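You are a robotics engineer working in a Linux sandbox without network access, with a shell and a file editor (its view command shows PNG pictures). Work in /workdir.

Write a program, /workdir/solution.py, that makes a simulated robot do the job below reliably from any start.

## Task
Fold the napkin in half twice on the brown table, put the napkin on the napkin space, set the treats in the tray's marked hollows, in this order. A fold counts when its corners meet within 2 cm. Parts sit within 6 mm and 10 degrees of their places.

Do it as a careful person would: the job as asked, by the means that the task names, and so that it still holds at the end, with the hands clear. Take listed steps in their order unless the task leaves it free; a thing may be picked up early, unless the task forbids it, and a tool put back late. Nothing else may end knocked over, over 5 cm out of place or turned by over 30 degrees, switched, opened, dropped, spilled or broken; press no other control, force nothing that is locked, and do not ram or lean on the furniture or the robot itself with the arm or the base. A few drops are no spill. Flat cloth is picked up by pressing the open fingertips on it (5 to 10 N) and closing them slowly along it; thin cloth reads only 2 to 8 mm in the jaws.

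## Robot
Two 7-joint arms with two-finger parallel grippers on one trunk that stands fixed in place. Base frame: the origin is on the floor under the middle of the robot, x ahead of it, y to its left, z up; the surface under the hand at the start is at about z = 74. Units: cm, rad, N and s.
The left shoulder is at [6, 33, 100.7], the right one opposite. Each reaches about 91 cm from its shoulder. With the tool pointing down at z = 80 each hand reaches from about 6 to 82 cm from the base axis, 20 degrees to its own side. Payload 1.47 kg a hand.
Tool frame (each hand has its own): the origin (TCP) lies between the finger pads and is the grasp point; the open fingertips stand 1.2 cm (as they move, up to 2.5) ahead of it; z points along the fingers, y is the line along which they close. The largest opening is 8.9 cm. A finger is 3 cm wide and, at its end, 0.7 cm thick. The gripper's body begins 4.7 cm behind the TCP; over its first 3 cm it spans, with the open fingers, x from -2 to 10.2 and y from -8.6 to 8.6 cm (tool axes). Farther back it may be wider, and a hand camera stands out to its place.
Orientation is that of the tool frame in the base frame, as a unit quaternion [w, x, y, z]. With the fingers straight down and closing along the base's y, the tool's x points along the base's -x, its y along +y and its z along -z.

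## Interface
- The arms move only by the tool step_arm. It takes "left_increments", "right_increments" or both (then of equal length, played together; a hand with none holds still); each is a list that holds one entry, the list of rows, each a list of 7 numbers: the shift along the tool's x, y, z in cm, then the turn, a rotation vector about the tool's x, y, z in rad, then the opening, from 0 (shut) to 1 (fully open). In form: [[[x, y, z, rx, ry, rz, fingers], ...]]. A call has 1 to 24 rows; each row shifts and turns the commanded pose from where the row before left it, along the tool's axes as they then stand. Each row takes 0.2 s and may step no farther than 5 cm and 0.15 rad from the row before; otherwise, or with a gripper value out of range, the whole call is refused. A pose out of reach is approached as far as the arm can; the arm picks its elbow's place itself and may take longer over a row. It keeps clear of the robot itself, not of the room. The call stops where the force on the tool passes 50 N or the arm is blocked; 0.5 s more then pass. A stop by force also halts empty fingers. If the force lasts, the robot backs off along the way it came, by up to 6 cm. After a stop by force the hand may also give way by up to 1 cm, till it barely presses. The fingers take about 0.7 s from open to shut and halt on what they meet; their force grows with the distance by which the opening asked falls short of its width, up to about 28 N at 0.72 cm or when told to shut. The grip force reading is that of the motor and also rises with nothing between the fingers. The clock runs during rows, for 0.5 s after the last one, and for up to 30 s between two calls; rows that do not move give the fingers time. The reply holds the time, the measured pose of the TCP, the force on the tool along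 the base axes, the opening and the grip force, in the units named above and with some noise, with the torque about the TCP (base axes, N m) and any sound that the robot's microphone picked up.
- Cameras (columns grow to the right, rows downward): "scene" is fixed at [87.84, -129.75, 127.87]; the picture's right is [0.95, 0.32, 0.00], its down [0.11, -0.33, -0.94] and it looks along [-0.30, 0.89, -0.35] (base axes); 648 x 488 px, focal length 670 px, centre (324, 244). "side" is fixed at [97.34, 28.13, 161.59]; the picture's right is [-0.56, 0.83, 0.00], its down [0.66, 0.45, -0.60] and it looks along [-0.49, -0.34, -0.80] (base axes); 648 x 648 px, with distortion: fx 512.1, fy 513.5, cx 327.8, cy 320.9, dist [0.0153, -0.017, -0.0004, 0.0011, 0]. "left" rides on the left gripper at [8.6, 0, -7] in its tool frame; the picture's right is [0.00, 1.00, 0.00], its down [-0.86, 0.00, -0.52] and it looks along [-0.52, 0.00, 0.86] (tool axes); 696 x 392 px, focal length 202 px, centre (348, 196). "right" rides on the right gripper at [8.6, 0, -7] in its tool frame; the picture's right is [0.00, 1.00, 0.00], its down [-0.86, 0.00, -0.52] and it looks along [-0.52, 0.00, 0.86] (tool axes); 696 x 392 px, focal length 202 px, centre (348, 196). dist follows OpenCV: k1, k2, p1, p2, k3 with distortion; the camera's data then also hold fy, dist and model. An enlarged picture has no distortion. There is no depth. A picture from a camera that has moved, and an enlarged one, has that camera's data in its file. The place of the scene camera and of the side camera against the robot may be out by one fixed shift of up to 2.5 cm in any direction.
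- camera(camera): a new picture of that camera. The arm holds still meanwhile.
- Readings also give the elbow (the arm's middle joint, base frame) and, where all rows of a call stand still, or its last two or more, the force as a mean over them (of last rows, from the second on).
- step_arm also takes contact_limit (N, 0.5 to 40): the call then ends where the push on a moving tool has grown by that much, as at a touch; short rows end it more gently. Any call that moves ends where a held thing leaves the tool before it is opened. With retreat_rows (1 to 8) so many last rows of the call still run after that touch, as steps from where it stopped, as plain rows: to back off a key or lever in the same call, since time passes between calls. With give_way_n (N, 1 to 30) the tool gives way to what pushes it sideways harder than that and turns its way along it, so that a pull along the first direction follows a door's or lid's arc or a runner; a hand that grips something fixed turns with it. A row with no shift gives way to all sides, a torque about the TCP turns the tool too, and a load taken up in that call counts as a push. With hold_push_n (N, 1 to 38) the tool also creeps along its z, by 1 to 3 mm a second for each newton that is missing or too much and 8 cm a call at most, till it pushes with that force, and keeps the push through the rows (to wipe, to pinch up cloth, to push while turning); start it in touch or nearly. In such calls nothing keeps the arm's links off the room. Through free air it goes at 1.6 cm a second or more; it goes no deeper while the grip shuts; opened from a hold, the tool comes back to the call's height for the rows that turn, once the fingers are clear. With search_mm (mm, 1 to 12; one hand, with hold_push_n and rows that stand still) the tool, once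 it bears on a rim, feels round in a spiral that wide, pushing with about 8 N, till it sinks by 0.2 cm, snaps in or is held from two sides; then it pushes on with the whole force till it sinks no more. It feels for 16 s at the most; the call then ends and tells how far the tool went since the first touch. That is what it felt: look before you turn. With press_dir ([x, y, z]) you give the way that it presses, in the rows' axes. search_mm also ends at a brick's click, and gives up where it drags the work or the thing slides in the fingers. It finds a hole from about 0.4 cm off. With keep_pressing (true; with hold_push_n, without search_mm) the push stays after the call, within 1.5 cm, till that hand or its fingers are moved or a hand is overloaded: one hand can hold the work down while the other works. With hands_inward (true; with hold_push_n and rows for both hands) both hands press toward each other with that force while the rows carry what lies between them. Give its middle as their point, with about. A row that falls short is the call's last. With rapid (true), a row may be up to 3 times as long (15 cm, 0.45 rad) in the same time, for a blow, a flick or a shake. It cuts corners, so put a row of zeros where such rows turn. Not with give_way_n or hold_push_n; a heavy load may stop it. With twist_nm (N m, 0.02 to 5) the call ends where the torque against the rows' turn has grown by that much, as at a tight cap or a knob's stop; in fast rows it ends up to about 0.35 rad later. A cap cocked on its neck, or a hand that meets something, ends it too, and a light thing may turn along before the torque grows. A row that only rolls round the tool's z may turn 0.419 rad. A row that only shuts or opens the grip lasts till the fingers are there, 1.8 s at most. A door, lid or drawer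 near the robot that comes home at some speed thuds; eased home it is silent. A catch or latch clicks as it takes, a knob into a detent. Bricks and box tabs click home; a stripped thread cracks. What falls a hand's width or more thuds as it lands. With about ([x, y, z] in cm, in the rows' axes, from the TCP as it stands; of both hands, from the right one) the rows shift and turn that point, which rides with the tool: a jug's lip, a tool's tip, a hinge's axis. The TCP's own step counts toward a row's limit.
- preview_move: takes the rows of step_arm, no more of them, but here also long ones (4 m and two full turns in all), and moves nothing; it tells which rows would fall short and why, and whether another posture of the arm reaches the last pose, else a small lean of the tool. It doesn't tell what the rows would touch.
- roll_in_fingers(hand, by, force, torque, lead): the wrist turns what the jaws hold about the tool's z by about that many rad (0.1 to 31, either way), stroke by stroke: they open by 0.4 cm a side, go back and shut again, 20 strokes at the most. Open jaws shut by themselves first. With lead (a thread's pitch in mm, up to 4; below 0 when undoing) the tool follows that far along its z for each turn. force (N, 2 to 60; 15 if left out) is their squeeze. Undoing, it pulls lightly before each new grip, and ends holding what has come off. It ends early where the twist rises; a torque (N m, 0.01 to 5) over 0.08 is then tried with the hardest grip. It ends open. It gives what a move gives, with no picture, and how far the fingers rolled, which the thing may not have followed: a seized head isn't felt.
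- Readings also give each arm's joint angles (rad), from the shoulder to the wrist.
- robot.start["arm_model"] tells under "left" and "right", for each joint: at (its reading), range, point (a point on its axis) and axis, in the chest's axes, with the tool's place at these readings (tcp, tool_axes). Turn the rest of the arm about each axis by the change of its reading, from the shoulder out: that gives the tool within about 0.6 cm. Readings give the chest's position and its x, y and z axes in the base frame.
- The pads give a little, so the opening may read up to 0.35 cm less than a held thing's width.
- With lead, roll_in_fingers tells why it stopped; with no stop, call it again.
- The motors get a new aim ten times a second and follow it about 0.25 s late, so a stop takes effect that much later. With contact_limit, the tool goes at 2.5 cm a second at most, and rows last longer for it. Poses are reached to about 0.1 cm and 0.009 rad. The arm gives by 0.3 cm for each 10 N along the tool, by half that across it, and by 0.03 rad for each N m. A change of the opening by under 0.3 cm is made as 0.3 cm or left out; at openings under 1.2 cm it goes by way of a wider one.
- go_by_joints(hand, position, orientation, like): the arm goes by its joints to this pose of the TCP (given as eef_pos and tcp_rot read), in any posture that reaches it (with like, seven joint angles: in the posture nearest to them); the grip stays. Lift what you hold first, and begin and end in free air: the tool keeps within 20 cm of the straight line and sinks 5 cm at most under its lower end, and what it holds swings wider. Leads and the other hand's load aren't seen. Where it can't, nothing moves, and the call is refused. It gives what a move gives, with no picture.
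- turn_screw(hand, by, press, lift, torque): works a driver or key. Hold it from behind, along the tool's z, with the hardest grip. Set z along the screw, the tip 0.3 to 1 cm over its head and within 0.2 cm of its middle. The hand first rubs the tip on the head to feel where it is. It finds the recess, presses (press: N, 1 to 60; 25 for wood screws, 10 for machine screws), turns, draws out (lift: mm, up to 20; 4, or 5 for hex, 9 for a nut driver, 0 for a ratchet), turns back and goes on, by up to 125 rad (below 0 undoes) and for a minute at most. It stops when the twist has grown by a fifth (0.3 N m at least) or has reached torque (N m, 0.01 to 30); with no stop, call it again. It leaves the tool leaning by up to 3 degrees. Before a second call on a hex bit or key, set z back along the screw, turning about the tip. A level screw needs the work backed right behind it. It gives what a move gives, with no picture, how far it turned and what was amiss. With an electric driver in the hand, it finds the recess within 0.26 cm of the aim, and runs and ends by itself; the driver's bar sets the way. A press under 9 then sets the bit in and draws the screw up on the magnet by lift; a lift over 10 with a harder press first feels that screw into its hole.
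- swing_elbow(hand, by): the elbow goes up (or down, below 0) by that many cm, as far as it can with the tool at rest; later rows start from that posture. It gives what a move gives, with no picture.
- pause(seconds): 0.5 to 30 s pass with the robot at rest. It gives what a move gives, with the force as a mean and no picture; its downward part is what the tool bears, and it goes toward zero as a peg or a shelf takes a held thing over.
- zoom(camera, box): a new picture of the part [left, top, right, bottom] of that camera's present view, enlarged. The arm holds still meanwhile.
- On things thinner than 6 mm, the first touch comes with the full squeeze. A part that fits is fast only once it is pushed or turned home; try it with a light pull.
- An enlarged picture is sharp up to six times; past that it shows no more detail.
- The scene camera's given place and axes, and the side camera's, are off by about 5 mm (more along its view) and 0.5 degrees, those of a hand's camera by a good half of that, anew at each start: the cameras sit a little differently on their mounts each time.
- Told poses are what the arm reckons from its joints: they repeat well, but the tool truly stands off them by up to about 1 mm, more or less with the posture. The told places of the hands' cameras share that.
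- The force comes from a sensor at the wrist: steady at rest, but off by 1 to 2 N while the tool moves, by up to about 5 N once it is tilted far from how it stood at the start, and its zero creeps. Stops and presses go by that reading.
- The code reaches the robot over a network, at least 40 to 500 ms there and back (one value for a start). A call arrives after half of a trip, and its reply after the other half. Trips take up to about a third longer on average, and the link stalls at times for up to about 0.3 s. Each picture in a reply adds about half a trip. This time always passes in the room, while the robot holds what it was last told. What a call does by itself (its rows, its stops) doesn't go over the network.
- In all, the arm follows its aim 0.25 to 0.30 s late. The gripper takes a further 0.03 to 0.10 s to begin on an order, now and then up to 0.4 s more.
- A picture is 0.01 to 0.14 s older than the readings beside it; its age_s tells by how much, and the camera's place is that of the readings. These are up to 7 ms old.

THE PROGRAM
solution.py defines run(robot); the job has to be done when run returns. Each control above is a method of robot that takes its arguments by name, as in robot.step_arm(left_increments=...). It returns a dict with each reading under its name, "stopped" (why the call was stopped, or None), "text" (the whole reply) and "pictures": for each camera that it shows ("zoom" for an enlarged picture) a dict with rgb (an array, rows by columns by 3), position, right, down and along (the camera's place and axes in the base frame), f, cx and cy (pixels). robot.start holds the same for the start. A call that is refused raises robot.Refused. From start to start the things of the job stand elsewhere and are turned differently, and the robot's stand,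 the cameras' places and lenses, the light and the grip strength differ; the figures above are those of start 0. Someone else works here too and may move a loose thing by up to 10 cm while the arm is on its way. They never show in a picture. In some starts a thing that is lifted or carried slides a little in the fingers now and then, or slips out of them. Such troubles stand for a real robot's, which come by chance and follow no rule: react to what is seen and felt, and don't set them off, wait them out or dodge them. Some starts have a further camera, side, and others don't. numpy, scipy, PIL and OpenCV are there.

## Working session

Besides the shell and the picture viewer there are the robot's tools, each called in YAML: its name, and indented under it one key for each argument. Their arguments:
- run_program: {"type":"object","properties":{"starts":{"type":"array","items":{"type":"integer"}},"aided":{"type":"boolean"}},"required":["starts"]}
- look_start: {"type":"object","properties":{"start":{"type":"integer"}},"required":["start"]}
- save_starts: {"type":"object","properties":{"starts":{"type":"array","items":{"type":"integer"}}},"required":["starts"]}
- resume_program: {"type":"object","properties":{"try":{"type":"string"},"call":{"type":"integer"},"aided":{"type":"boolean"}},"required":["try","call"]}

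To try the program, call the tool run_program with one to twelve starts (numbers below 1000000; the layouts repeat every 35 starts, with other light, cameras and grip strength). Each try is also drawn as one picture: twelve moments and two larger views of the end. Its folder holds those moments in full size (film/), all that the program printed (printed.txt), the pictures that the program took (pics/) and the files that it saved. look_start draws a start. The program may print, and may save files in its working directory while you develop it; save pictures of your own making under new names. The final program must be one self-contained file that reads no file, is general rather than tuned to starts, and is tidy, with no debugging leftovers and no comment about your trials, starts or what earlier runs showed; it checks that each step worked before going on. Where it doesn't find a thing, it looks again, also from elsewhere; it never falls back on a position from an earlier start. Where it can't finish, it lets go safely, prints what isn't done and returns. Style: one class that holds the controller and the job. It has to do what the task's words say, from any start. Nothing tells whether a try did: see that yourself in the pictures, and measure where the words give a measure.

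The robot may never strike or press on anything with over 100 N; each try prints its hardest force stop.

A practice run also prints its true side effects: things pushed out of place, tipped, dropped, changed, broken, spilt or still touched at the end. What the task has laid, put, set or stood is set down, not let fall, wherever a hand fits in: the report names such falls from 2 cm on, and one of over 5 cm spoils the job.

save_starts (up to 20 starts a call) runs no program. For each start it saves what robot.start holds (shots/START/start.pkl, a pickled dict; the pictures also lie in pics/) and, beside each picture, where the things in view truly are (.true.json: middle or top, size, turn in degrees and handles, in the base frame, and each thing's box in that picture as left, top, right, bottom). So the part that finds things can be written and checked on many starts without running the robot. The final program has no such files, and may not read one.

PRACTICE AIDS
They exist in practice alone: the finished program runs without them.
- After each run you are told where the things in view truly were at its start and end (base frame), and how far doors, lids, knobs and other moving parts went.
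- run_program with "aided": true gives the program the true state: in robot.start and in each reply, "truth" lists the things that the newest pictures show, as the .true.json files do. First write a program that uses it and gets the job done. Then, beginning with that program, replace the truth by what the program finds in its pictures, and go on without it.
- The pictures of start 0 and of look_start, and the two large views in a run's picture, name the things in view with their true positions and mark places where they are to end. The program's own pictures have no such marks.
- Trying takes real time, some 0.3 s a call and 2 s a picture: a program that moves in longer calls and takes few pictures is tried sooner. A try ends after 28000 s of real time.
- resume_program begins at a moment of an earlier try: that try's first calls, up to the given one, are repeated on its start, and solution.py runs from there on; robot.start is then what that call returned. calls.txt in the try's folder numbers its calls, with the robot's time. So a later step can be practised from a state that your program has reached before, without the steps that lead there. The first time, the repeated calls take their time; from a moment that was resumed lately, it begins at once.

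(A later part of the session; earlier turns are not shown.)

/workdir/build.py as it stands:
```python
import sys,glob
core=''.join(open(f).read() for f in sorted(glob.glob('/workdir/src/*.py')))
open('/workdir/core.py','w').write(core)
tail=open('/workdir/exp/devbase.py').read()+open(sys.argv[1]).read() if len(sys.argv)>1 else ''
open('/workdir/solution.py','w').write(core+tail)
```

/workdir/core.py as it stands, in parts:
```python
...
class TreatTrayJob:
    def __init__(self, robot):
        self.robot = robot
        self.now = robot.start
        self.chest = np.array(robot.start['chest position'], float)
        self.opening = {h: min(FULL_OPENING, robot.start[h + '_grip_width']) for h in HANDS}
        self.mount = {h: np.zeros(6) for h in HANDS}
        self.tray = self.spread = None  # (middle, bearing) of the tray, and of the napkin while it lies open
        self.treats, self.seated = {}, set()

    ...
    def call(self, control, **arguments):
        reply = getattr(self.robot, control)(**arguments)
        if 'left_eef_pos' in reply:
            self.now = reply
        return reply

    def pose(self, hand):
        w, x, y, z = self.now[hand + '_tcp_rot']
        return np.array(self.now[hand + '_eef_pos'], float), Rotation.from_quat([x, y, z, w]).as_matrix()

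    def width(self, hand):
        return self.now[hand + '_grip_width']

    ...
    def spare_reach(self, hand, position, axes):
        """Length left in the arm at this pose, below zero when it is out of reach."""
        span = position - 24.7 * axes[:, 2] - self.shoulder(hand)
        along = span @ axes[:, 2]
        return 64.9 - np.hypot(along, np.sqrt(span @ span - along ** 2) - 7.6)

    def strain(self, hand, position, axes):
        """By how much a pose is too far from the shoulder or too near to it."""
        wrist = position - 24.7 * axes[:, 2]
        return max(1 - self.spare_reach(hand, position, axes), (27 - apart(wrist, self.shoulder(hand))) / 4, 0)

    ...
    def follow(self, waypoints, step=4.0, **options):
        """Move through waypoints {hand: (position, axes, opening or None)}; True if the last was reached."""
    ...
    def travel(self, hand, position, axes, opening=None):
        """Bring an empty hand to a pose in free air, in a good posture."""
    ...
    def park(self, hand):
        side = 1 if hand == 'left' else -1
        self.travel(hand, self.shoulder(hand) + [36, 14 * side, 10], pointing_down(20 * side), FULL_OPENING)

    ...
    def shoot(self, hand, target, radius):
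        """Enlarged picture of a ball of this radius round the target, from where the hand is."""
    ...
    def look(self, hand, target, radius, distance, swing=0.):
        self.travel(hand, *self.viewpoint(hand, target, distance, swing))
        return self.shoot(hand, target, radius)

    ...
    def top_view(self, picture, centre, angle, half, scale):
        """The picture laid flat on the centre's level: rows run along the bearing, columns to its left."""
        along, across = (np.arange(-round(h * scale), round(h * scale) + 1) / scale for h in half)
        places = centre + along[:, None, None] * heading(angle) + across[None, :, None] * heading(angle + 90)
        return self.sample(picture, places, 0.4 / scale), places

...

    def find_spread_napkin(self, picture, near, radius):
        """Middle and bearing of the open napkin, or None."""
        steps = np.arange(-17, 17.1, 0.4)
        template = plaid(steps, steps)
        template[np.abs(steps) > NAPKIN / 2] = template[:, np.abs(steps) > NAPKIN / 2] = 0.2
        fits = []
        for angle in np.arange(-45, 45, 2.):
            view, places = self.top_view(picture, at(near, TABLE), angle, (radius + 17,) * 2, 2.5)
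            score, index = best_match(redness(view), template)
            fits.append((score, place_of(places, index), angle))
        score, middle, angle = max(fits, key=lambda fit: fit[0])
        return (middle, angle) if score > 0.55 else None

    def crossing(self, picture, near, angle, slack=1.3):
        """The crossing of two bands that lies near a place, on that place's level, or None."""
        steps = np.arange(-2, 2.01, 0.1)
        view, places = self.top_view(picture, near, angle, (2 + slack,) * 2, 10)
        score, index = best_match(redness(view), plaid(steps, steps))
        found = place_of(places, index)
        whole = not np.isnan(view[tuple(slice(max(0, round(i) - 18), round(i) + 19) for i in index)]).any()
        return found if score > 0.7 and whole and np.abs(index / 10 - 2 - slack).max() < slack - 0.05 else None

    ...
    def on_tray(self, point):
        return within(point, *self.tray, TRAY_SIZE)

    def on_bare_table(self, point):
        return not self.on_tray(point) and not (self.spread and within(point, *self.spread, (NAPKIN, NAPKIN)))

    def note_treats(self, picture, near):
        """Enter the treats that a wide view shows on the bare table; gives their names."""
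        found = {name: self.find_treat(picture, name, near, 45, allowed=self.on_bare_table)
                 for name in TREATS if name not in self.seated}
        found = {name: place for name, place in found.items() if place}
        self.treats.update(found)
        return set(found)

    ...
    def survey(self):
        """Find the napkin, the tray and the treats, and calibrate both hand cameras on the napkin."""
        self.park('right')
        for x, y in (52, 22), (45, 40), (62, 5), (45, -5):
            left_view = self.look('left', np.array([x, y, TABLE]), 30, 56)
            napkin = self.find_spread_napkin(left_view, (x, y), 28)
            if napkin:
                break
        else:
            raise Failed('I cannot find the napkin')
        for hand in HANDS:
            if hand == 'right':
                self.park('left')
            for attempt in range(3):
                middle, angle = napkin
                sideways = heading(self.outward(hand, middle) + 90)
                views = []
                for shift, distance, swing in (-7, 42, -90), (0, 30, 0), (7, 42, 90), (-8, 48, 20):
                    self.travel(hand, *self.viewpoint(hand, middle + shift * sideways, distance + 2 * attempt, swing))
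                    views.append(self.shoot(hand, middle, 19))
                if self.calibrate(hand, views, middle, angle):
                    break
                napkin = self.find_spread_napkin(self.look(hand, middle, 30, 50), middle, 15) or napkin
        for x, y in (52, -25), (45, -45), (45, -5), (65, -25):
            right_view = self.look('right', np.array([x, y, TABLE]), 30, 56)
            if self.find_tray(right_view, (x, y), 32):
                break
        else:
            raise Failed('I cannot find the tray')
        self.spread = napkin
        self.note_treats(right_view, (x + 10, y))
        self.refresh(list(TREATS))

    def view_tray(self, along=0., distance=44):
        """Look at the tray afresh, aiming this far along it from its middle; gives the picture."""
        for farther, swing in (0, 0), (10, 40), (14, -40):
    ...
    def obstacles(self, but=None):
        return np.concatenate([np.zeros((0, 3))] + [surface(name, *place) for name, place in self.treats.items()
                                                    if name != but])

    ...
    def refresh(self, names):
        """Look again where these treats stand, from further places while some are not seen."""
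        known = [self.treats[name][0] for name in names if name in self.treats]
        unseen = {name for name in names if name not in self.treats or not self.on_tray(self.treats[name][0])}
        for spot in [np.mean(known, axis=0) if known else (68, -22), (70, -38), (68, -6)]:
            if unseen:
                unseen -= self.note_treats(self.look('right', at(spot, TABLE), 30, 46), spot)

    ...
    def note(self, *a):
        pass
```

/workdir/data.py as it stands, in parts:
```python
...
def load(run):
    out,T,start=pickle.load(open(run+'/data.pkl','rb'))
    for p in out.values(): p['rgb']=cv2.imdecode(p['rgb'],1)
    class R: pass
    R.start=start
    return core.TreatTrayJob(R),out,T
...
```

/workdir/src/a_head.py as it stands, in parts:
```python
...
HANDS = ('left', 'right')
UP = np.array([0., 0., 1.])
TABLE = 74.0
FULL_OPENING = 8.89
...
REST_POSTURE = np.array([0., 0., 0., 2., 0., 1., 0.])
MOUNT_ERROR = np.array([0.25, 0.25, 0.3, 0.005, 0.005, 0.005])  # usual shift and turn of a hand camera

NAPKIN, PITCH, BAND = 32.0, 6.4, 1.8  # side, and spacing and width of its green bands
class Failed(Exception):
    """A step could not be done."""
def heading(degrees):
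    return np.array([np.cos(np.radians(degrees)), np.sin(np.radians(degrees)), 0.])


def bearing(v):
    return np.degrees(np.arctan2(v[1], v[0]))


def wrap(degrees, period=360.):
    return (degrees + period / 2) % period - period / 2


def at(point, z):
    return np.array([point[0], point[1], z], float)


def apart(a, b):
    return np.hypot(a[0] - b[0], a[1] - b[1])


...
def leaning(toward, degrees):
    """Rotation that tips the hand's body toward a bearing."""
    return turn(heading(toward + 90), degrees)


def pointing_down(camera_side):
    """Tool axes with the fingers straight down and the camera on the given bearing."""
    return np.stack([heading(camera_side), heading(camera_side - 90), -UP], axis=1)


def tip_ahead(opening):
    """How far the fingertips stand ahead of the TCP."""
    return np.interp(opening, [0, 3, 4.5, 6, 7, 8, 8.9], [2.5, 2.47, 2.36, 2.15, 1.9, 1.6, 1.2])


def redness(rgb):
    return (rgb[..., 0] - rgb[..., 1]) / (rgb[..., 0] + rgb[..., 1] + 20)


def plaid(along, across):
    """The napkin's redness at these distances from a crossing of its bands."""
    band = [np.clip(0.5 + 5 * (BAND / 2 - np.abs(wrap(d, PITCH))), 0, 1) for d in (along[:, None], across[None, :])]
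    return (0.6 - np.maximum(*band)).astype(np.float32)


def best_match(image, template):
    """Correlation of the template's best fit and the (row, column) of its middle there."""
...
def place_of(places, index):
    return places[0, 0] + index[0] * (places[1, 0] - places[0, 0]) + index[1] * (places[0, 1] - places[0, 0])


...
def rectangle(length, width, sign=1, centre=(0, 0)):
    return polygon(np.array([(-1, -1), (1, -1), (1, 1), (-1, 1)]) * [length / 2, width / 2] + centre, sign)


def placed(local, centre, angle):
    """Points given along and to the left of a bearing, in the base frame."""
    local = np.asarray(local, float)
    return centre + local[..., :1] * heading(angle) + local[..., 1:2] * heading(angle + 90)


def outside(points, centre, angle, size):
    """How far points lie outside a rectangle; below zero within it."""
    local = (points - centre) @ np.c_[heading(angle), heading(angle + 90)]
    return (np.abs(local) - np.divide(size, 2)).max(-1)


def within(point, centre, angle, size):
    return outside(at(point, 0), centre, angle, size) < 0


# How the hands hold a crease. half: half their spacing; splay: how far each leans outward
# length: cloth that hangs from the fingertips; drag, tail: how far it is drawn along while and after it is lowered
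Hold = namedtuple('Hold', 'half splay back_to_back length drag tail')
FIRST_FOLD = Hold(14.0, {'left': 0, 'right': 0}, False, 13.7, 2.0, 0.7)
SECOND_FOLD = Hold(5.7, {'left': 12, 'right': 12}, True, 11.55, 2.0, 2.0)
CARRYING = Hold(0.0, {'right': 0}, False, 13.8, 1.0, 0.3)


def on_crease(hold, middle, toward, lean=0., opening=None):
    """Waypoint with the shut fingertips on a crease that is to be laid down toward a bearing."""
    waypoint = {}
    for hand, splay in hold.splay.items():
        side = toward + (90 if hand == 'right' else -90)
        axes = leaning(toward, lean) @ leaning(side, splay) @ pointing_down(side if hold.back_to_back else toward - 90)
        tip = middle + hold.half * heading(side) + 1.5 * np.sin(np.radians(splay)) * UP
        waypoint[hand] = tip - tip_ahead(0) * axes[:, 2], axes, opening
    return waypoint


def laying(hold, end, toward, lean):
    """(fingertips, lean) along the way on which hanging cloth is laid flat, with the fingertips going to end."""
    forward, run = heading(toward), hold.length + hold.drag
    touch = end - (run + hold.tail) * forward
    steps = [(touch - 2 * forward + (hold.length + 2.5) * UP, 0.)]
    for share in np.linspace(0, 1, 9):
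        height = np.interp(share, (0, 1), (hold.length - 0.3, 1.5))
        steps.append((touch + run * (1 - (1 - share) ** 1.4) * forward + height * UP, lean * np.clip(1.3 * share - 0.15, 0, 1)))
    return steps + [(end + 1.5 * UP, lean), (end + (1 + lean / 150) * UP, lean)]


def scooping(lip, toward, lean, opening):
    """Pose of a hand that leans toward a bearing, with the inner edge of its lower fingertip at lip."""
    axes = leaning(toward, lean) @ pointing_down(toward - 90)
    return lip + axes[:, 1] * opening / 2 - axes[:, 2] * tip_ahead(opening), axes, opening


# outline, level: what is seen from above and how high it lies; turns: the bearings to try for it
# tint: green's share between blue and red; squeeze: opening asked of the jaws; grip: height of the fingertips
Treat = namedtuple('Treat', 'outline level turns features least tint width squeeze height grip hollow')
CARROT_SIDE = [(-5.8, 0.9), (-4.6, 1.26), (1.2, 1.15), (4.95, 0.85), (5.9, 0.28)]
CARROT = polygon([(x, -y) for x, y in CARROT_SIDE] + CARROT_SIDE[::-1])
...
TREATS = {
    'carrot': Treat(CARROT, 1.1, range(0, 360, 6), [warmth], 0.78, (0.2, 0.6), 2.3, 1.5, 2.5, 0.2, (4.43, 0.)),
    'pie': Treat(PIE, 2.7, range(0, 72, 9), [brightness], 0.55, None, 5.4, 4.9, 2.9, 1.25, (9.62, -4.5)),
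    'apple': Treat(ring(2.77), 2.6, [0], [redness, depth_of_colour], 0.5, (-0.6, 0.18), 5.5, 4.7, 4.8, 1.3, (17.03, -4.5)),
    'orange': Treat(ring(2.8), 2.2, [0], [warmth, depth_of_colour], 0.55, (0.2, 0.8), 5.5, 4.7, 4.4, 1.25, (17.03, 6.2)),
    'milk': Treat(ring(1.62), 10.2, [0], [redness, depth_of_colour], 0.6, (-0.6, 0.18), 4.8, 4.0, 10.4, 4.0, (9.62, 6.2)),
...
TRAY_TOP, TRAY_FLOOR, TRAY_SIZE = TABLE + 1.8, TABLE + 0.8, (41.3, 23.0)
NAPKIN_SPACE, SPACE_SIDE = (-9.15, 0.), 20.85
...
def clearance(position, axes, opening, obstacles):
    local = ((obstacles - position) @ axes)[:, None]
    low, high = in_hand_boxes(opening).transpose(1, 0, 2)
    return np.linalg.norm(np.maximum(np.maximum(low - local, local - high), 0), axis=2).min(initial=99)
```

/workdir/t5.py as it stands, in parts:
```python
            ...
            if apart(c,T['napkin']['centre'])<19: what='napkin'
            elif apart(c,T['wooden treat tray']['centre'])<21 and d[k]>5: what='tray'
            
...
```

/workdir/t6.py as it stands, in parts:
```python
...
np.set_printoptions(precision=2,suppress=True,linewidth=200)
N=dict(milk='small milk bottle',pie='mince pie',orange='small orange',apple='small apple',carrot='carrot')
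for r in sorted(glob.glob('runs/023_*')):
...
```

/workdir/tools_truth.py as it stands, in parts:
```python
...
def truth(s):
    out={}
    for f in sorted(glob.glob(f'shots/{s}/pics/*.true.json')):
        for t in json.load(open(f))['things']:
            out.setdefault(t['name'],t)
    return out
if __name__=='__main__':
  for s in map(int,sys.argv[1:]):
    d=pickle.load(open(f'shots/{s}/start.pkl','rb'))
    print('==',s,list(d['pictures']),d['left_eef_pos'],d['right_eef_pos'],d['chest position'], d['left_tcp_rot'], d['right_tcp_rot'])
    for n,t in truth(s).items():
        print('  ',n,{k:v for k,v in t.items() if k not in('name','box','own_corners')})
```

View /workdir/runs/026_start289/sheet.png

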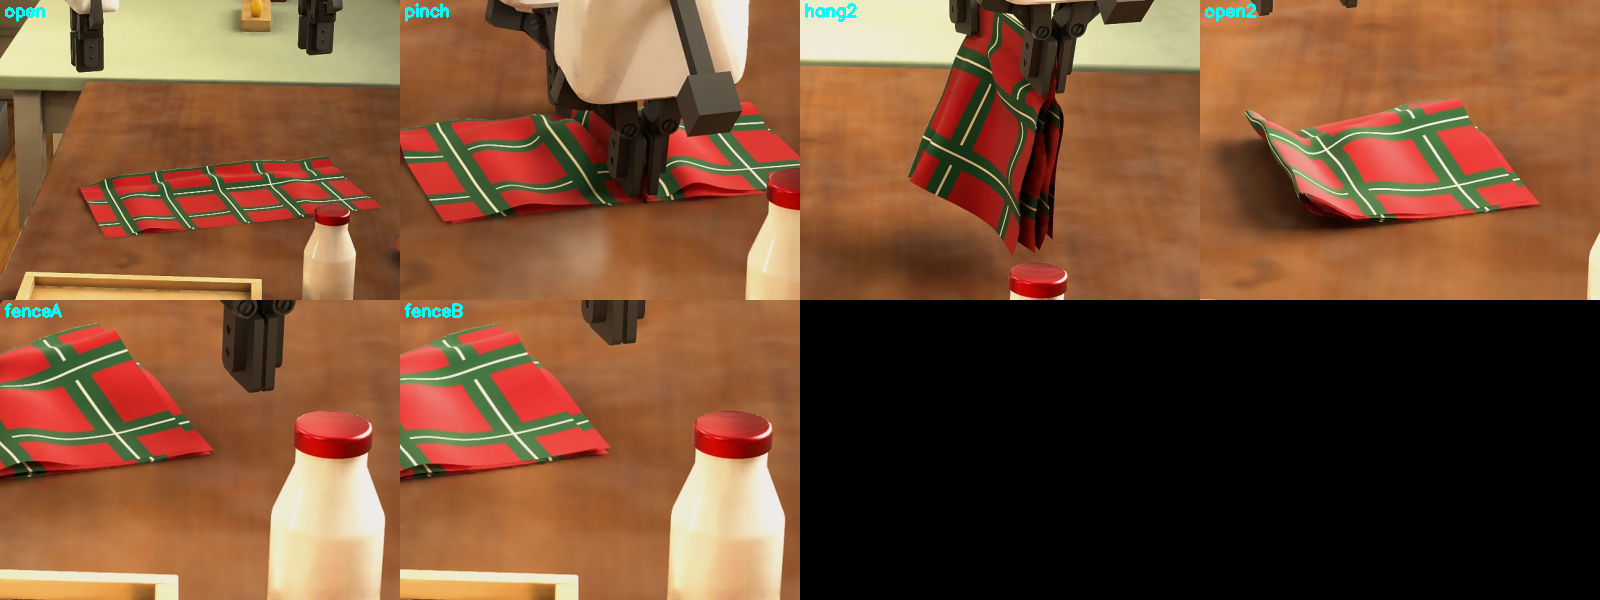

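```bash
cd /workdir && python - <<'E'
import re
a=open('src/a_head.py').read()
i=a.index('# How the hands hold a crease.'); k=a.index('def scooping(')
new='''# How the hands hold a crease. half: half their spacing; splay: how far each leans outward
# length: cloth that hangs from the fingertips; drag, tail: how far it is drawn along while and after it is lowered
Hold = namedtuple('Hold', 'half splay back_to_back length drag tail')
CARRYING = Hold(0.0, {'right': 0}, False, 13.8, 1.0, 0.3)

# size, result: the napkin before and after; centre: middle of the pinch on it; marks: the crossings beside the hands
# least: what the jaws read with all layers in them; direction, lean: how it is best laid down
# behind: where its middle then lies from the fingertips; quarter: the turn from there to its new bearing
Fold = namedtuple('Fold', 'hold size result centre marks opening least direction lean behind quarter')
OPEN, STRIP, SQUARE = (NAPKIN, NAPKIN), (NAPKIN, NAPKIN / 2), (NAPKIN / 2, NAPKIN / 2)
FIRST_FOLD = Fold(Hold(14.0, {'left': 0, 'right': 0}, False, 13.7, 2.0, 0.7), OPEN, STRIP, (0., 0.),
                  {'left': -12.8, 'right': 12.8}, 4.6, 0.08, 110, 35, 5.3, 90)
SECOND_FOLD = Fold(Hold(5.7, {'left': 12, 'right': 12}, True, 11.55, 2.0, 2.0), STRIP, SQUARE, (-0.5, 0.3),
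                   {'left': -1.6, 'right': 4.8}, FULL_OPENING, 0.18, 200, 0, 4.0, 0)


def on_crease(hold, middle, toward, lean=0., opening=None):
    """Waypoint with the shut fingertips on a crease that is to be laid down toward a bearing."""
    waypoint = {}
    for hand, splay in hold.splay.items():
        side = toward + (90 if hand == 'right' else -90)
        axes = leaning(toward, lean) @ leaning(side, splay) @ pointing_down(side if hold.back_to_back else toward - 90)
        tip = middle + hold.half * heading(side) + 1.5 * np.sin(np.radians(splay)) * UP
        waypoint[hand] = tip - tip_ahead(0) * axes[:, 2], axes, opening
    return waypoint


def laying(hold, start, toward, end, direction, lean, height=0.):
    """(fingertips, bearing, lean) by which cloth is lifted at start, carried hanging and laid flat, ending at end."""
    forward, run = heading(direction), hold.length + hold.drag
    touch = end - (run + hold.tail) * forward
    hanging = touch - 2 * forward + (hold.length + 2.5) * UP
    steps = [(at(start + share * (hanging - start), max(hanging[2], height)), toward + share * (direction - toward), 0.)
             for share in np.linspace(0, 1, 9)] + [(hanging, direction, 0.)]
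    for share in np.linspace(0, 1, 9):
        tip = touch + run * (1 - (1 - share) ** 1.4) * forward + np.interp(share, (0, 1), (hold.length - 0.3, 1.5)) * UP
        steps.append((tip, direction, lean * np.clip(1.3 * share - 0.15, 0, 1)))
    return steps + [(end + z * UP, direction, lean) for z in (1.5, 1 + lean / 150)]


def leaving(tip, toward, lean):
    """(fingertips, bearing, lean, opening) by which a crease that has been laid down is let go."""
    steps = [(tip, toward, lean, opening) for opening in np.interp(range(4), (0, 2), (1.3, 4 - lean / 16))]
    return steps + [(tip + ahead * heading(toward) + rise * UP, toward, lean * (rise < 5), None)
                    for ahead, rise in ((2, 1.8), (2 + lean / 25, 3.7), (3 + lean / 25, 12))]


'''
a=a[:i]+new+a[k:]
a=a.replace('''def scooping(lip, toward, lean, opening):
    """Pose of a hand that leans toward a bearing, with the inner edge of its lower fingertip at lip."""
    axes = leaning(toward, lean) @ pointing_down(toward - 90)
    return lip + axes[:, 1] * opening / 2 - axes[:, 2] * tip_ahead(opening), axes, opening
''','''def scooping(middle, toward, ahead, opening, rise=0., lean=42):
    """Waypoint with the lower fingertip just off the table, this far from the napkin's middle toward its crease."""
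    axes = leaning(toward, lean) @ pointing_down(toward - 90)
    lip = at(middle + ahead * heading(toward), TABLE + 0.08 + 0.7 * np.sin(np.radians(lean)) + rise)
    return {'right': (lip + axes[:, 1] * opening / 2 - axes[:, 2] * tip_ahead(opening), axes, opening)}
''')
open('src/a_head.py','w').write(a)

b=open('src/b_motion.py').read()
b=b.replace('''        self.tray = self.spread = None  # (middle, bearing) of the tray, and of the napkin while it lies open
''','''        self.tray = None  # middle, bearing
        self.napkin = None  # middle, bearing, size; its creases lie ahead and to the right
        self.bounds = None  # lowest and highest corner of the area that is known to be table
''')
open('src/b_motion.py','w').write(b)

d=open('src/d_napkin_vision.py').read()
i=d.index('    def find_spread_napkin'); k=d.index('    def crossing')
d=d[:i]+'''    def find_napkin(self, picture, size, near, radius, angles):
        """Middle and bearing of the napkin's top layer of this size, on the level of near, or None."""
        along, across = (np.arange(-side / 2 - 1, side / 2 + 1.1, 0.4) for side in size)
        template = plaid(along - (NAPKIN - size[0]) / 2, across + (NAPKIN - size[1]) / 2)
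        template[np.abs(along) > size[0] / 2] = template[:, np.abs(across) > size[1] / 2] = 0.2
        fits = []
        for angle in angles:
            view, places = self.top_view(picture, near, angle, np.divide(size, 2) + 1 + radius, 2.5)
            score, index = best_match(redness(view), template)
            fits.append((score, place_of(places, index), angle))
        score, middle, angle = max(fits, key=lambda fit: fit[0])
        self.note('napkin', size, score, middle, angle)
        return (middle, angle) if score > 0.5 else None

    def stray_cloth(self, picture, middle, angle, size):
        """Area of the red cloth that shows more than a fold's tolerance outside the top layer."""
        view, places = self.top_view(picture, middle, angle, np.divide(size, 2) + 3, 5)
        red, beyond = redness(view), outside(places, middle, angle, size)
        limit = (np.nanpercentile(red[beyond < 0], 75) + np.nanmedian(red[beyond > 2])) / 2
        return np.sum(red[beyond > 2] > limit) / 25

'''+d[k:]
open('src/d_napkin_vision.py','w').write(d)

e=open('src/e_thing_vision.py').read()
e=e.replace("return not self.on_tray(point) and not (self.spread and within(point, *self.spread, (NAPKIN, NAPKIN)))","return not self.on_tray(point) and outside(point, *self.napkin) > 1")
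e=e.replace("return within(point, *self.tray, TRAY_SIZE)","return outside(point, *self.tray, TRAY_SIZE) < 0")
open('src/e_thing_vision.py','w').write(e)
a=open('src/a_head.py').read()
a=a.replace('''def within(point, centre, angle, size):
    return outside(at(point, 0), centre, angle, size) < 0


''','')
open('src/a_head.py','w').write(a)

f=open('src/f_survey.py').read()
f=f.replace("napkin = self.find_spread_napkin(left_view, (x, y), 28)","napkin = self.find_napkin(left_view, OPEN, np.array([x, y, TABLE]), 28, range(135, 225, 2))")
f=f.replace("napkin = self.find_spread_napkin(self.look(hand, middle, 30, 50), middle, 15) or napkin","view = self.look(hand, middle, 30, 50)\n                napkin = self.find_napkin(view, OPEN, middle, 15, range(135, 225, 2)) or napkin")
f=f.replace("        self.spread = napkin\n","        self.napkin = *napkin, OPEN\n")
f=f.replace("        self.refresh(list(TREATS))\n","""        self.refresh(list(TREATS))
        things = np.r_[placed(rectangle(*OPEN), *napkin), self.things()]
        self.bounds = things[:, :2].min(0), things[:, :2].max(0)
""")
f+='''
    def things(self):
        return np.r_[self.obstacles(), placed(rectangle(*TRAY_SIZE)[::3], *self.tray)]

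'''
open('src/f_survey.py','w').write(f)
E
cat > src/g_cloth.py <<'E'
    # ---------------------------------------------------------------- napkin

    def see_napkin(self):
        """Look where the napkin lies, and that it lies as neatly as it should; gives its middle and bearing."""
        near, angle, size = self.napkin
        for farther, swing in (0, 0), (10, 40), (16, -40):
            view = self.look('right', near, 0.4 * size[0] + 12 + farther, 0.5 * size[0] + 24 + farther, swing)
            found = self.find_napkin(view, size, near, 12, angle + np.arange(-30, 31, 2.))
            self.note('stray', found and self.stray_cloth(view, *found, size))
            if found and (size == OPEN or self.stray_cloth(view, *found, size) < 3):
                self.napkin = *found, size
                self.note_treats(view, found[0])
                return found
        raise Failed('I do not see the napkin lie flat with its corners together')

    def hindrance(self, waypoints, patches, things):
        """How badly these poses, and these patches (middle, bearing, size) of cloth, fit the arms and the things."""
        total = sum(max(0, 2 - outside(things, *patch).min(initial=99)) for patch in patches)
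        for waypoint in waypoints:
            for hand, (position, axes, _) in waypoint.items():
                total += 2 * self.strain(hand, position, axes) + max(0, 2.5 - clearance(position, axes, 5, things))
        return total

    def plan_fold(self, fold, hold, middle, toward):
        """The (end, direction, lean) of the fingertips that suits this fold and the step after it best."""
        things, breadth, (low, high) = self.things(), 2 * hold.half + 6, self.bounds

        def site(values):
            return at(values, TABLE), values[2], np.clip(values[3], fold.lean / 2, fold.lean)

        def cost(values):
            end, direction, lean = site(values)
            steps = laying(hold, middle, toward, end, direction, lean)[2::2]
            poses = [on_crease(hold, *step) for step in steps + leaving(*steps[-1])[-2:-1]]
            laid = end - fold.behind * heading(direction)
            if fold.result == STRIP:
                poses += [on_crease(SECOND_FOLD.hold, laid + z * UP, direction + 90) for z in (0, 14)]
            else:
                poses += [scooping(laid, direction, 9, 4, rise) for rise in (0, 12)]
            bed = end - 7 * heading(direction), direction
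            patches = [(tip, turned, (7, breadth)) for tip, turned, _ in steps[:4]] + [(*bed, (22, breadth))] * 4
            rim = placed(rectangle(22, breadth), *bed)[:, :2]
            overhang = max(0, low[0] + 1.5 - rim[:, 0].min(), (rim - high).max())
            unusual = ((direction - fold.direction) / 20) ** 2 + abs(values[3] - fold.lean) / 10
            return self.hindrance(poses, patches, things) + 4 * overhang + unusual + apart(end, HANDY) / 30

        first = np.array([*(middle[:2] + HANDY) / 2, fold.direction, fold.lean])
        options = dict(initial_simplex=first + np.r_[np.zeros((1, 4)), np.diag([-6, 8, 12, -8])], xatol=0.3, fatol=0.03)
        best = optimize.minimize(cost, first, method='Nelder-Mead', options=options)
        self.note('plan', best.fun, best.x, best.nfev)
        return site(best.x)

    def aim(self, fold, hold, middle, toward):
        """Hover over the fold line and give each hand's pose on it as its own camera sees it, or None."""
        centre = placed(fold.centre, middle, toward)
        hover = on_crease(hold._replace(half=max(hold.half, 11)), centre + 13 * UP, toward, opening=fold.opening)
        if not all([self.travel(hand, *hover[hand]) for hand in HANDS]):
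            return None
        poses = {}
        for hand in HANDS:
            mark = placed((0, fold.marks[hand]), middle, toward)
            view = self.shoot(hand, mark, 18)
            whole, seen = self.find_napkin(view, fold.size, middle, 11, [toward]), self.crossing(view, mark, toward)
            self.note('mark', hand, None if seen is None else (seen, seen - mark))
            if seen is None or not whole or apart(whole[0], middle) > 2:
                return None
            poses[hand] = on_crease(hold, centre + seen - mark, toward)[hand]
        return poses

    def pinch(self, poses, opening):
        """Press the open fingertips on the cloth and close them slowly along it."""
        sunk = tip_ahead(0) - tip_ahead(opening) - 0.9
        self.follow([{hand: (position + sunk * axes[:, 2] + z * UP, axes, opening)
                      for hand, (position, axes, _) in poses.items()} for z in (5, 0)])
        for _ in range(4):
            count = int(max(self.width(hand) for hand in poses) / 0.8) + 3
            shares = np.r_[np.ones(3), np.linspace(1, 0, count + 1), 0, 0]
            rows = {hand + '_increments': [[[0] * 6 + [share * min(self.width(hand) / FULL_OPENING, 1)] for share in shares]]
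                    for hand in poses}
            if not self.call('step_arm', hold_push_n=7, **rows)['stopped']:
                break
        self.opening.update(dict.fromkeys(poses, 0.))
        self.note('pinch', [(hand, self.width(hand)) for hand in poses])

    def take_up(self, fold, poses):
        """Pinch the fold line with both hands; a hand that misses a layer tries again a little further in."""
        inward = heading(bearing(poses['right'][0] - poses['left'][0]))
        missed = HANDS
        for attempt in range(3):
            shift = {'left': 0.7 * attempt * inward, 'right': -0.7 * attempt * inward}
            self.pinch({hand: (poses[hand][0] + shift[hand], *poses[hand][1:]) for hand in missed},
                       min(fold.opening + attempt, FULL_OPENING))
            missed = [hand for hand in HANDS if self.width(hand) < fold.least]
            if not missed:
                return True
            self.open_hands(missed)
        self.open_hands(HANDS)
        return False

    def open_hands(self, hands):
        poses = {hand: self.pose(hand) for hand in hands}
        self.follow([{hand: (position + z * UP, axes, opening) for hand, (position, axes) in poses.items()}
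                     for z, opening in ((0.3, 1.5), (0.3, 3), (0.3, 4.5), (6, 4.5))])

    def lead(self, hold, steps):
        """Take held cloth through these steps, going on after a stop for as long as it stays in the jaws."""
        route = [on_crease(hold, *step) for step in steps]
        for _ in range(3):
            if self.follow(route, step=2.2) or min(self.width(hand) for hand in hold.splay) < 0.05:
                break
            here = self.pose('right')[0]
            route = route[np.argmin([np.linalg.norm(waypoint['right'][0] - here) for waypoint in route]):]

    def lay(self, hold, steps):
        self.lead(hold, steps[:10])
        self.lead(hold, steps[10:])
        self.follow([on_crease(hold, *step) for step in leaving(*steps[-1])])

    def fold(self, fold):
        """Lift the napkin by its middle line, so that it hangs double, and lay it down again."""
        for _ in range(4):
            middle, toward = self.napkin[:2]
            holds = [fold.hold._replace(splay=dict(fold.hold.splay, right=fold.hold.splay['right'] + more))
                     for more in (0, 8, 16)]
            hold = min(holds, key=lambda one: self.strain('right', *on_crease(one, middle + 17 * UP, toward)['right'][:2]))
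            end, direction, lean = self.plan_fold(fold, hold, middle, toward)
            poses = self.aim(fold, hold, middle, toward)
            if poses and self.take_up(fold, poses):
                left, right = (position + tip_ahead(0) * axes[:, 2] for position, axes in map(self.pose, HANDS))
                hold = hold._replace(half=apart(left, right) / 2)
                self.lay(hold, laying(hold, (left + right) / 2, toward, end, direction, lean))
                self.napkin = end - fold.behind * heading(direction), direction + fold.quarter, fold.result
            self.park('left')
            self.see_napkin()
            if self.napkin[2] == fold.result:
                return
        raise Failed('I cannot get hold of the napkin')

    def plan_transfer(self, start, toward):
        """Steps that take the hanging napkin to its space, along the side of the tray that suits best."""
        space, treats, plans = at(placed(NAPKIN_SPACE, *self.tray), TRAY_FLOOR), self.obstacles(), []
        for direction in 135 + wrap(self.tray[1] - 135, 180), 135 + wrap(self.tray[1] - 45, 180):
            end = space + 4.6 * heading(direction)
            path = laying(CARRYING, start, toward, end, direction, 25)[1:8]
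            under = np.min([outside(treats, tip, turned, (8, 18)) for tip, turned, _ in path], axis=0) < 1
            height = treats[under, 2].max(initial=TRAY_TOP) + CARRYING.length + 2.5
            steps = laying(CARRYING, start, toward, end, direction, 25, height)
            cost = self.hindrance([on_crease(CARRYING, *step) for step in steps[::2]], [(*steps[9][:2], (7, 17))], treats)
            plans.append((cost + abs(direction - toward) / 200, steps))
        self.note('transfer', [(cost, steps[-1][1], steps[0][0][2]) for cost, steps in plans])
        return min(plans, key=lambda plan: plan[0])[1]

    def scoop(self, depth):
        """Slide one finger under the second crease and shut the other on it; True if all layers are in the jaws."""
        middle, toward = self.napkin[:2]
        if not self.travel('right', *scooping(middle, toward, 9, 4, 12)['right']):
            return False
        self.follow([scooping(middle, toward, 9, 4, rise) for rise in (4, 0)])
        self.follow([scooping(middle, toward, 8 - depth, opening) for opening in (*np.linspace(4, 0, 9), 0, 0)], step=0.7)
        self.note('scoop', self.width('right'))
        if self.width('right') > 0.19:
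            return True
        self.follow([scooping(middle, toward, 8 - depth, opening) for opening in (1, 2, 3)]
                    + [scooping(middle, toward, 10, 3, rise) for rise in (0.5, 10)], step=2)
        return False

    def move_napkin(self):
        """Put the folded napkin on its space."""
        for attempt in range(4):
            self.view_tray()
            middle, toward = self.see_napkin()
            depth = 2.7 + 0.4 * attempt
            if self.scoop(depth):
                break
        else:
            raise Failed('I cannot get hold of the folded napkin')
        steps = self.plan_transfer(placed((-depth + 1, 0), middle, toward), toward)
        self.lead(CARRYING, [(placed((3 - depth, 0), middle + 8 * UP, toward), toward, 0), steps[0]])
        self.lay(CARRYING, steps)
        self.napkin = at(placed(NAPKIN_SPACE, *self.tray), TRAY_FLOOR + 0.2), steps[-1][1], SQUARE
        self.see_napkin()

E
python - <<'E'
a=open('/workdir/src/a_head.py').read()
a=a.replace("MOUNT_ERROR =","HANDY = np.array([42., 12.])  # where both hands work with ease\nMOUNT_ERROR =")
open('/workdir/src/a_head.py','w').write(a)
E
python build.py && cat > tplan.py <<'E'
import core,pickle,numpy as np,time,sys,cv2
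from core import *
from tools_truth import truth
np.set_printoptions(precision=1,suppress=True,linewidth=200,legacy='1.25')
N=dict(milk='small milk bottle',pie='mince pie',orange='small orange',apple='small apple',carrot='carrot')
ims=[]
def job(s):
    class R: pass
    R.start=pickle.load(open(f'shots/{s}/start.pkl','rb')); j=core.TreatTrayJob(R); T=truth(s)
    tr=T['wooden treat tray']; j.tray=(at(tr['centre'],TRAY_TOP),tr['yaw'])
    for k,n in N.items():
        if n in T: j.treats[k]=(at(T[n]['centre'],TABLE+TREATS[k].level),T[n]['yaw'])
    c=np.array(T['napkin']['own_corners']); a=180+wrap(bearing(c[3]+c[2]-c[0]-c[1]),90); j.napkin=(at(c.mean(0),TABLE),a,OPEN)
    th=np.r_[placed(rectangle(*OPEN),*j.napkin[:2]),j.things()]; j.bounds=th[:,:2].min(0),th[:,:2].max(0)
    return j,T
if __name__=='__main__':
  for s in map(int,sys.argv[1:] or range(20)):
    j,T=job(s); out=[]; j.note=lambda *a: out.append(a[1:])
    im=np.full((400,400,3),255,'uint8'); px=lambda P:np.c_[200-np.array(P)[...,1].ravel()*3.2,400-(np.array(P)[...,0].ravel()-5)*4*.8].astype(int)
    def dots(P,c):
        for p in px(P): cv2.circle(im,tuple(map(int,p)),1,c,-1)
    dots(j.things(),(0,0,0)); dots(placed(rectangle(*OPEN),*j.napkin[:2]),(160,160,160))
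    tb=T['brown table']; dots(placed(rectangle(*tb['size']),np.array(tb['top']),tb['yaw']),(0,100,200)); t=time.time(); info=[]
    for fold,col in(FIRST_FOLD,(255,0,0)),(SECOND_FOLD,(0,0,255)):
        middle,toward=j.napkin[:2]
        holds=[fold.hold._replace(splay=dict(fold.hold.splay,right=fold.hold.splay['right']+m)) for m in(0,8,16)]
        hold=min(holds,key=lambda one:j.strain('right',*on_crease(one,middle+17*UP,toward)['right'][:2]))
        end,d,lean=j.plan_fold(fold,hold,middle,toward)
        st=laying(hold,middle,toward,end,d,lean); W=[on_crease(hold,middle,toward)]+[on_crease(hold,*x) for x in st]
        info.append('sp%d reach %.1f room %.1f'%(hold.splay['right'],min(j.spare_reach(h,*w[h][:2]) for w in W for h in w),min(clearance(*w[h][:2],5,j.things()) for w in W for h in w)))
        for w in W: dots([w[h][0] for h in w],col)
        j.napkin=(end-fold.behind*heading(d),d+fold.quarter,fold.result); dots(placed(rectangle(*fold.result),*j.napkin[:2]),col)
    st=j.plan_transfer(*j.napkin[:2]); dots([x[0] for x in st],(0,160,0))
    print(s,tb['yaw'],len(j.treats),'%.0fs'%(time.time()-t),*['%.1f %s %d'%o for o in out[:2]],np.array(out[2][0]).ravel(),info)
    cv2.putText(im,str(s),(4,22),0,.8,(0,0,0),2); ims.append(im[80:])
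  ims+=[ims[0]*0]*(-len(ims)%5); cv2.imwrite('v/m.png',np.vstack([np.hstack(ims[i:i+5]) for i in range(0,len(ims),5)]))
E
python tplan.py
```

```text
0 -90.0 5 1s 3.2 [ 52.4  20.4 109.7  31.6] 74 0.0 [ 42.  12. 200.   0.] 95 [  0.6  86.   92.1   2.9 176.   92.8] ['sp0 reach -0.2 room 11.9', 'sp12 reach 1.6 room 6.5']
1 -90.0 5 2s 11.6 [ 52.9  27.2 113.4  12.9] 191 0.0 [ 42.4  11.8 199.3   0. ] 150 [  0.6  84.   93.2   2.5 174.   93.2] ['sp0 reach 1.0 room 2.7', 'sp20 reach 2.2 room 3.1']
2 -90.0 5 2s 7.9 [ 46.5  30.2 114.8  17.5] 129 2.5 [ 34.8  20.1 179.4  -0.1] 88 [  5.   87.  100.7   0.2 177.  100.7] ['sp0 reach 3.1 room 3.4', 'sp12 reach 3.3 room 1.4']
3 -90.0 5 1s 0.9 [ 48.9  26.  122.   35.1] 81 0.0 [ 41.5  12.4 200.9   0. ] 90 [  0.6  88.   92.1   3.3 178.   93.2] ['sp0 reach 3.3 room 12.1', 'sp12 reach 1.5 room 4.4']
4 -90.0 5 2s 0.4 [ 46.1  22.1 111.5  35. ] 97 0.0 [ 42.   12.  200.2  -0. ] 190 [  0.6  90.   92.1   2.4 180.   92.1] ['sp0 reach 3.8 room 9.5', 'sp12 reach 1.6 room 4.5']
5 -90.0 5 2s 25.5 [ 51.9  25.4 121.   44.3] 109 0.8 [ 46.3  21.  186.1  -0. ] 117 [  3.1  90.   92.1   8.3 180.   92.8] ['sp0 reach 1.0 room 6.0', 'sp28 reach 1.0 room 4.0']
6 -90.0 5 2s 5.2 [ 47.7  30.5 117.3  16.9] 122 0.1 [ 39.1  14.5 200.9   0. ] 131 [  0.5  94.   93.2   6.2 184.   93.2] ['sp0 reach 3.1 room 7.5', 'sp20 reach 2.8 room 2.5']
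7 -90.0 5 1s 0.4 [ 50.8  20.4 113.8  35. ] 111 0.0 [ 42.1  12.  200.2   0. ] 69 [  0.5  93.   92.1   3.2 183.   92.1] ['sp0 reach 1.0 room 13.0', 'sp12 reach 1.5 room 6.2']
8 -90.0 5 2s 4.6 [ 47.9  30.2 119.7  29.8] 135 0.1 [ 41.2  15.5 200.6   0. ] 88 [  0.5  91.   92.1   0.1 181.   92.1] ['sp8 reach 3.0 room 10.8', 'sp20 reach 1.3 room 3.0']
9 -90.0 5 2s 0.2 [ 47.8  15.  109.6  35. ] 105 0.0 [ 42.   12.1 199.7  -0. ] 133 [  0.5  90.   92.1  10.7 180.  100.7] ['sp0 reach 1.9 room 12.3', 'sp12 reach 1.7 room 6.8']
10 -90.0 5 1s 6.4 [ 52.4  26.1 117.5  37.5] 91 0.0 [ 43.2  12.1 200.   -0. ] 89 [  0.6  81.   93.2   0.9 171.   93.2] ['sp8 reach 0.9 room 6.1', 'sp20 reach 1.6 room 2.5']
11 -90.0 5 1s 3.9 [ 52.4  27.6 114.1  17.6] 112 0.0 [ 42.   11.9 198.4  -0. ] 105 [  0.5  92.   93.2   0.1 182.   93.2] ['sp0 reach 1.5 room 10.6', 'sp20 reach 2.2 room 2.7']
12 -90.0 5 1s 48.9 [ 49.1  30.2 120.6  36.3] 79 0.6 [ 41.4  24.3 190.3  -0. ] 96 [  3.   91.   92.1   3.  181.   92.1] ['sp8 reach 1.9 room 6.1', 'sp28 reach 1.3 room 2.3']
13 -90.0 5 1s 0.4 [ 48.2  20.6 109.9  35. ] 100 0.0 [ 41.9  11.9 200.1   0. ] 75 [  0.6  90.   92.1   7.9 180.   92.9] ['sp0 reach 3.7 room 10.4', 'sp12 reach 1.7 room 4.1']
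14 -90.0 5 2s 0.5 [ 47.6  22.9 114.4  34.9] 134 0.0 [ 42.   11.9 200.5  -0.2] 107 [  0.6  87.   92.1   0.8 177.   92.1] ['sp0 reach 3.7 room 12.3', 'sp12 reach 1.5 room 4.5']
15 -90.0 5 2s 0.0 [ 42.   12.  110.5  35. ] 101 0.1 [ 41.8   9.7 197.9  -0. ] 173 [  0.5  97.  100.7  16.1 187.  100.7] ['sp0 reach 5.3 room 5.7', 'sp12 reach 3.6 room 5.6']
16 -90.0 5 2s 2.3 [ 48.5  27.2 125.   46.2] 67 0.0 [ 41.9  10.9 198.8   0. ] 116 [  0.6  84.   92.1   1.1 174.   92.1] ['sp0 reach 3.4 room 12.0', 'sp28 reach 2.0 room 2.6']
17 -90.0 5 2s 0.5 [ 51.2  21.4 113.6  35. ] 117 0.0 [ 42.   12.  198.5   0. ] 72 [  0.5  91.   92.1   6.2 181.   92.8] ['sp0 reach 1.0 room 13.8', 'sp12 reach 2.1 room 6.6']
18 -90.0 5 2s 2.3 [ 41.   32.  131.9  35. ] 126 0.3 [ 37.6  14.1 193.4   0. ] 83 [  0.5  95.   92.1   2.1 185.   92.1] ['sp0 reach 3.3 room 10.7', 'sp28 reach 1.9 room 2.5']
19 -90.0 5 1s 0.5 [ 51.1  21.5 115.1  34.9] 87 0.0 [ 42.1  12.  197.7  -0. ] 68 [  0.5  91.   92.1   6.3 181.   93.2] ['sp0 reach 1.0 room 12.4', 'sp12 reach 2.2 room 8.1']
```

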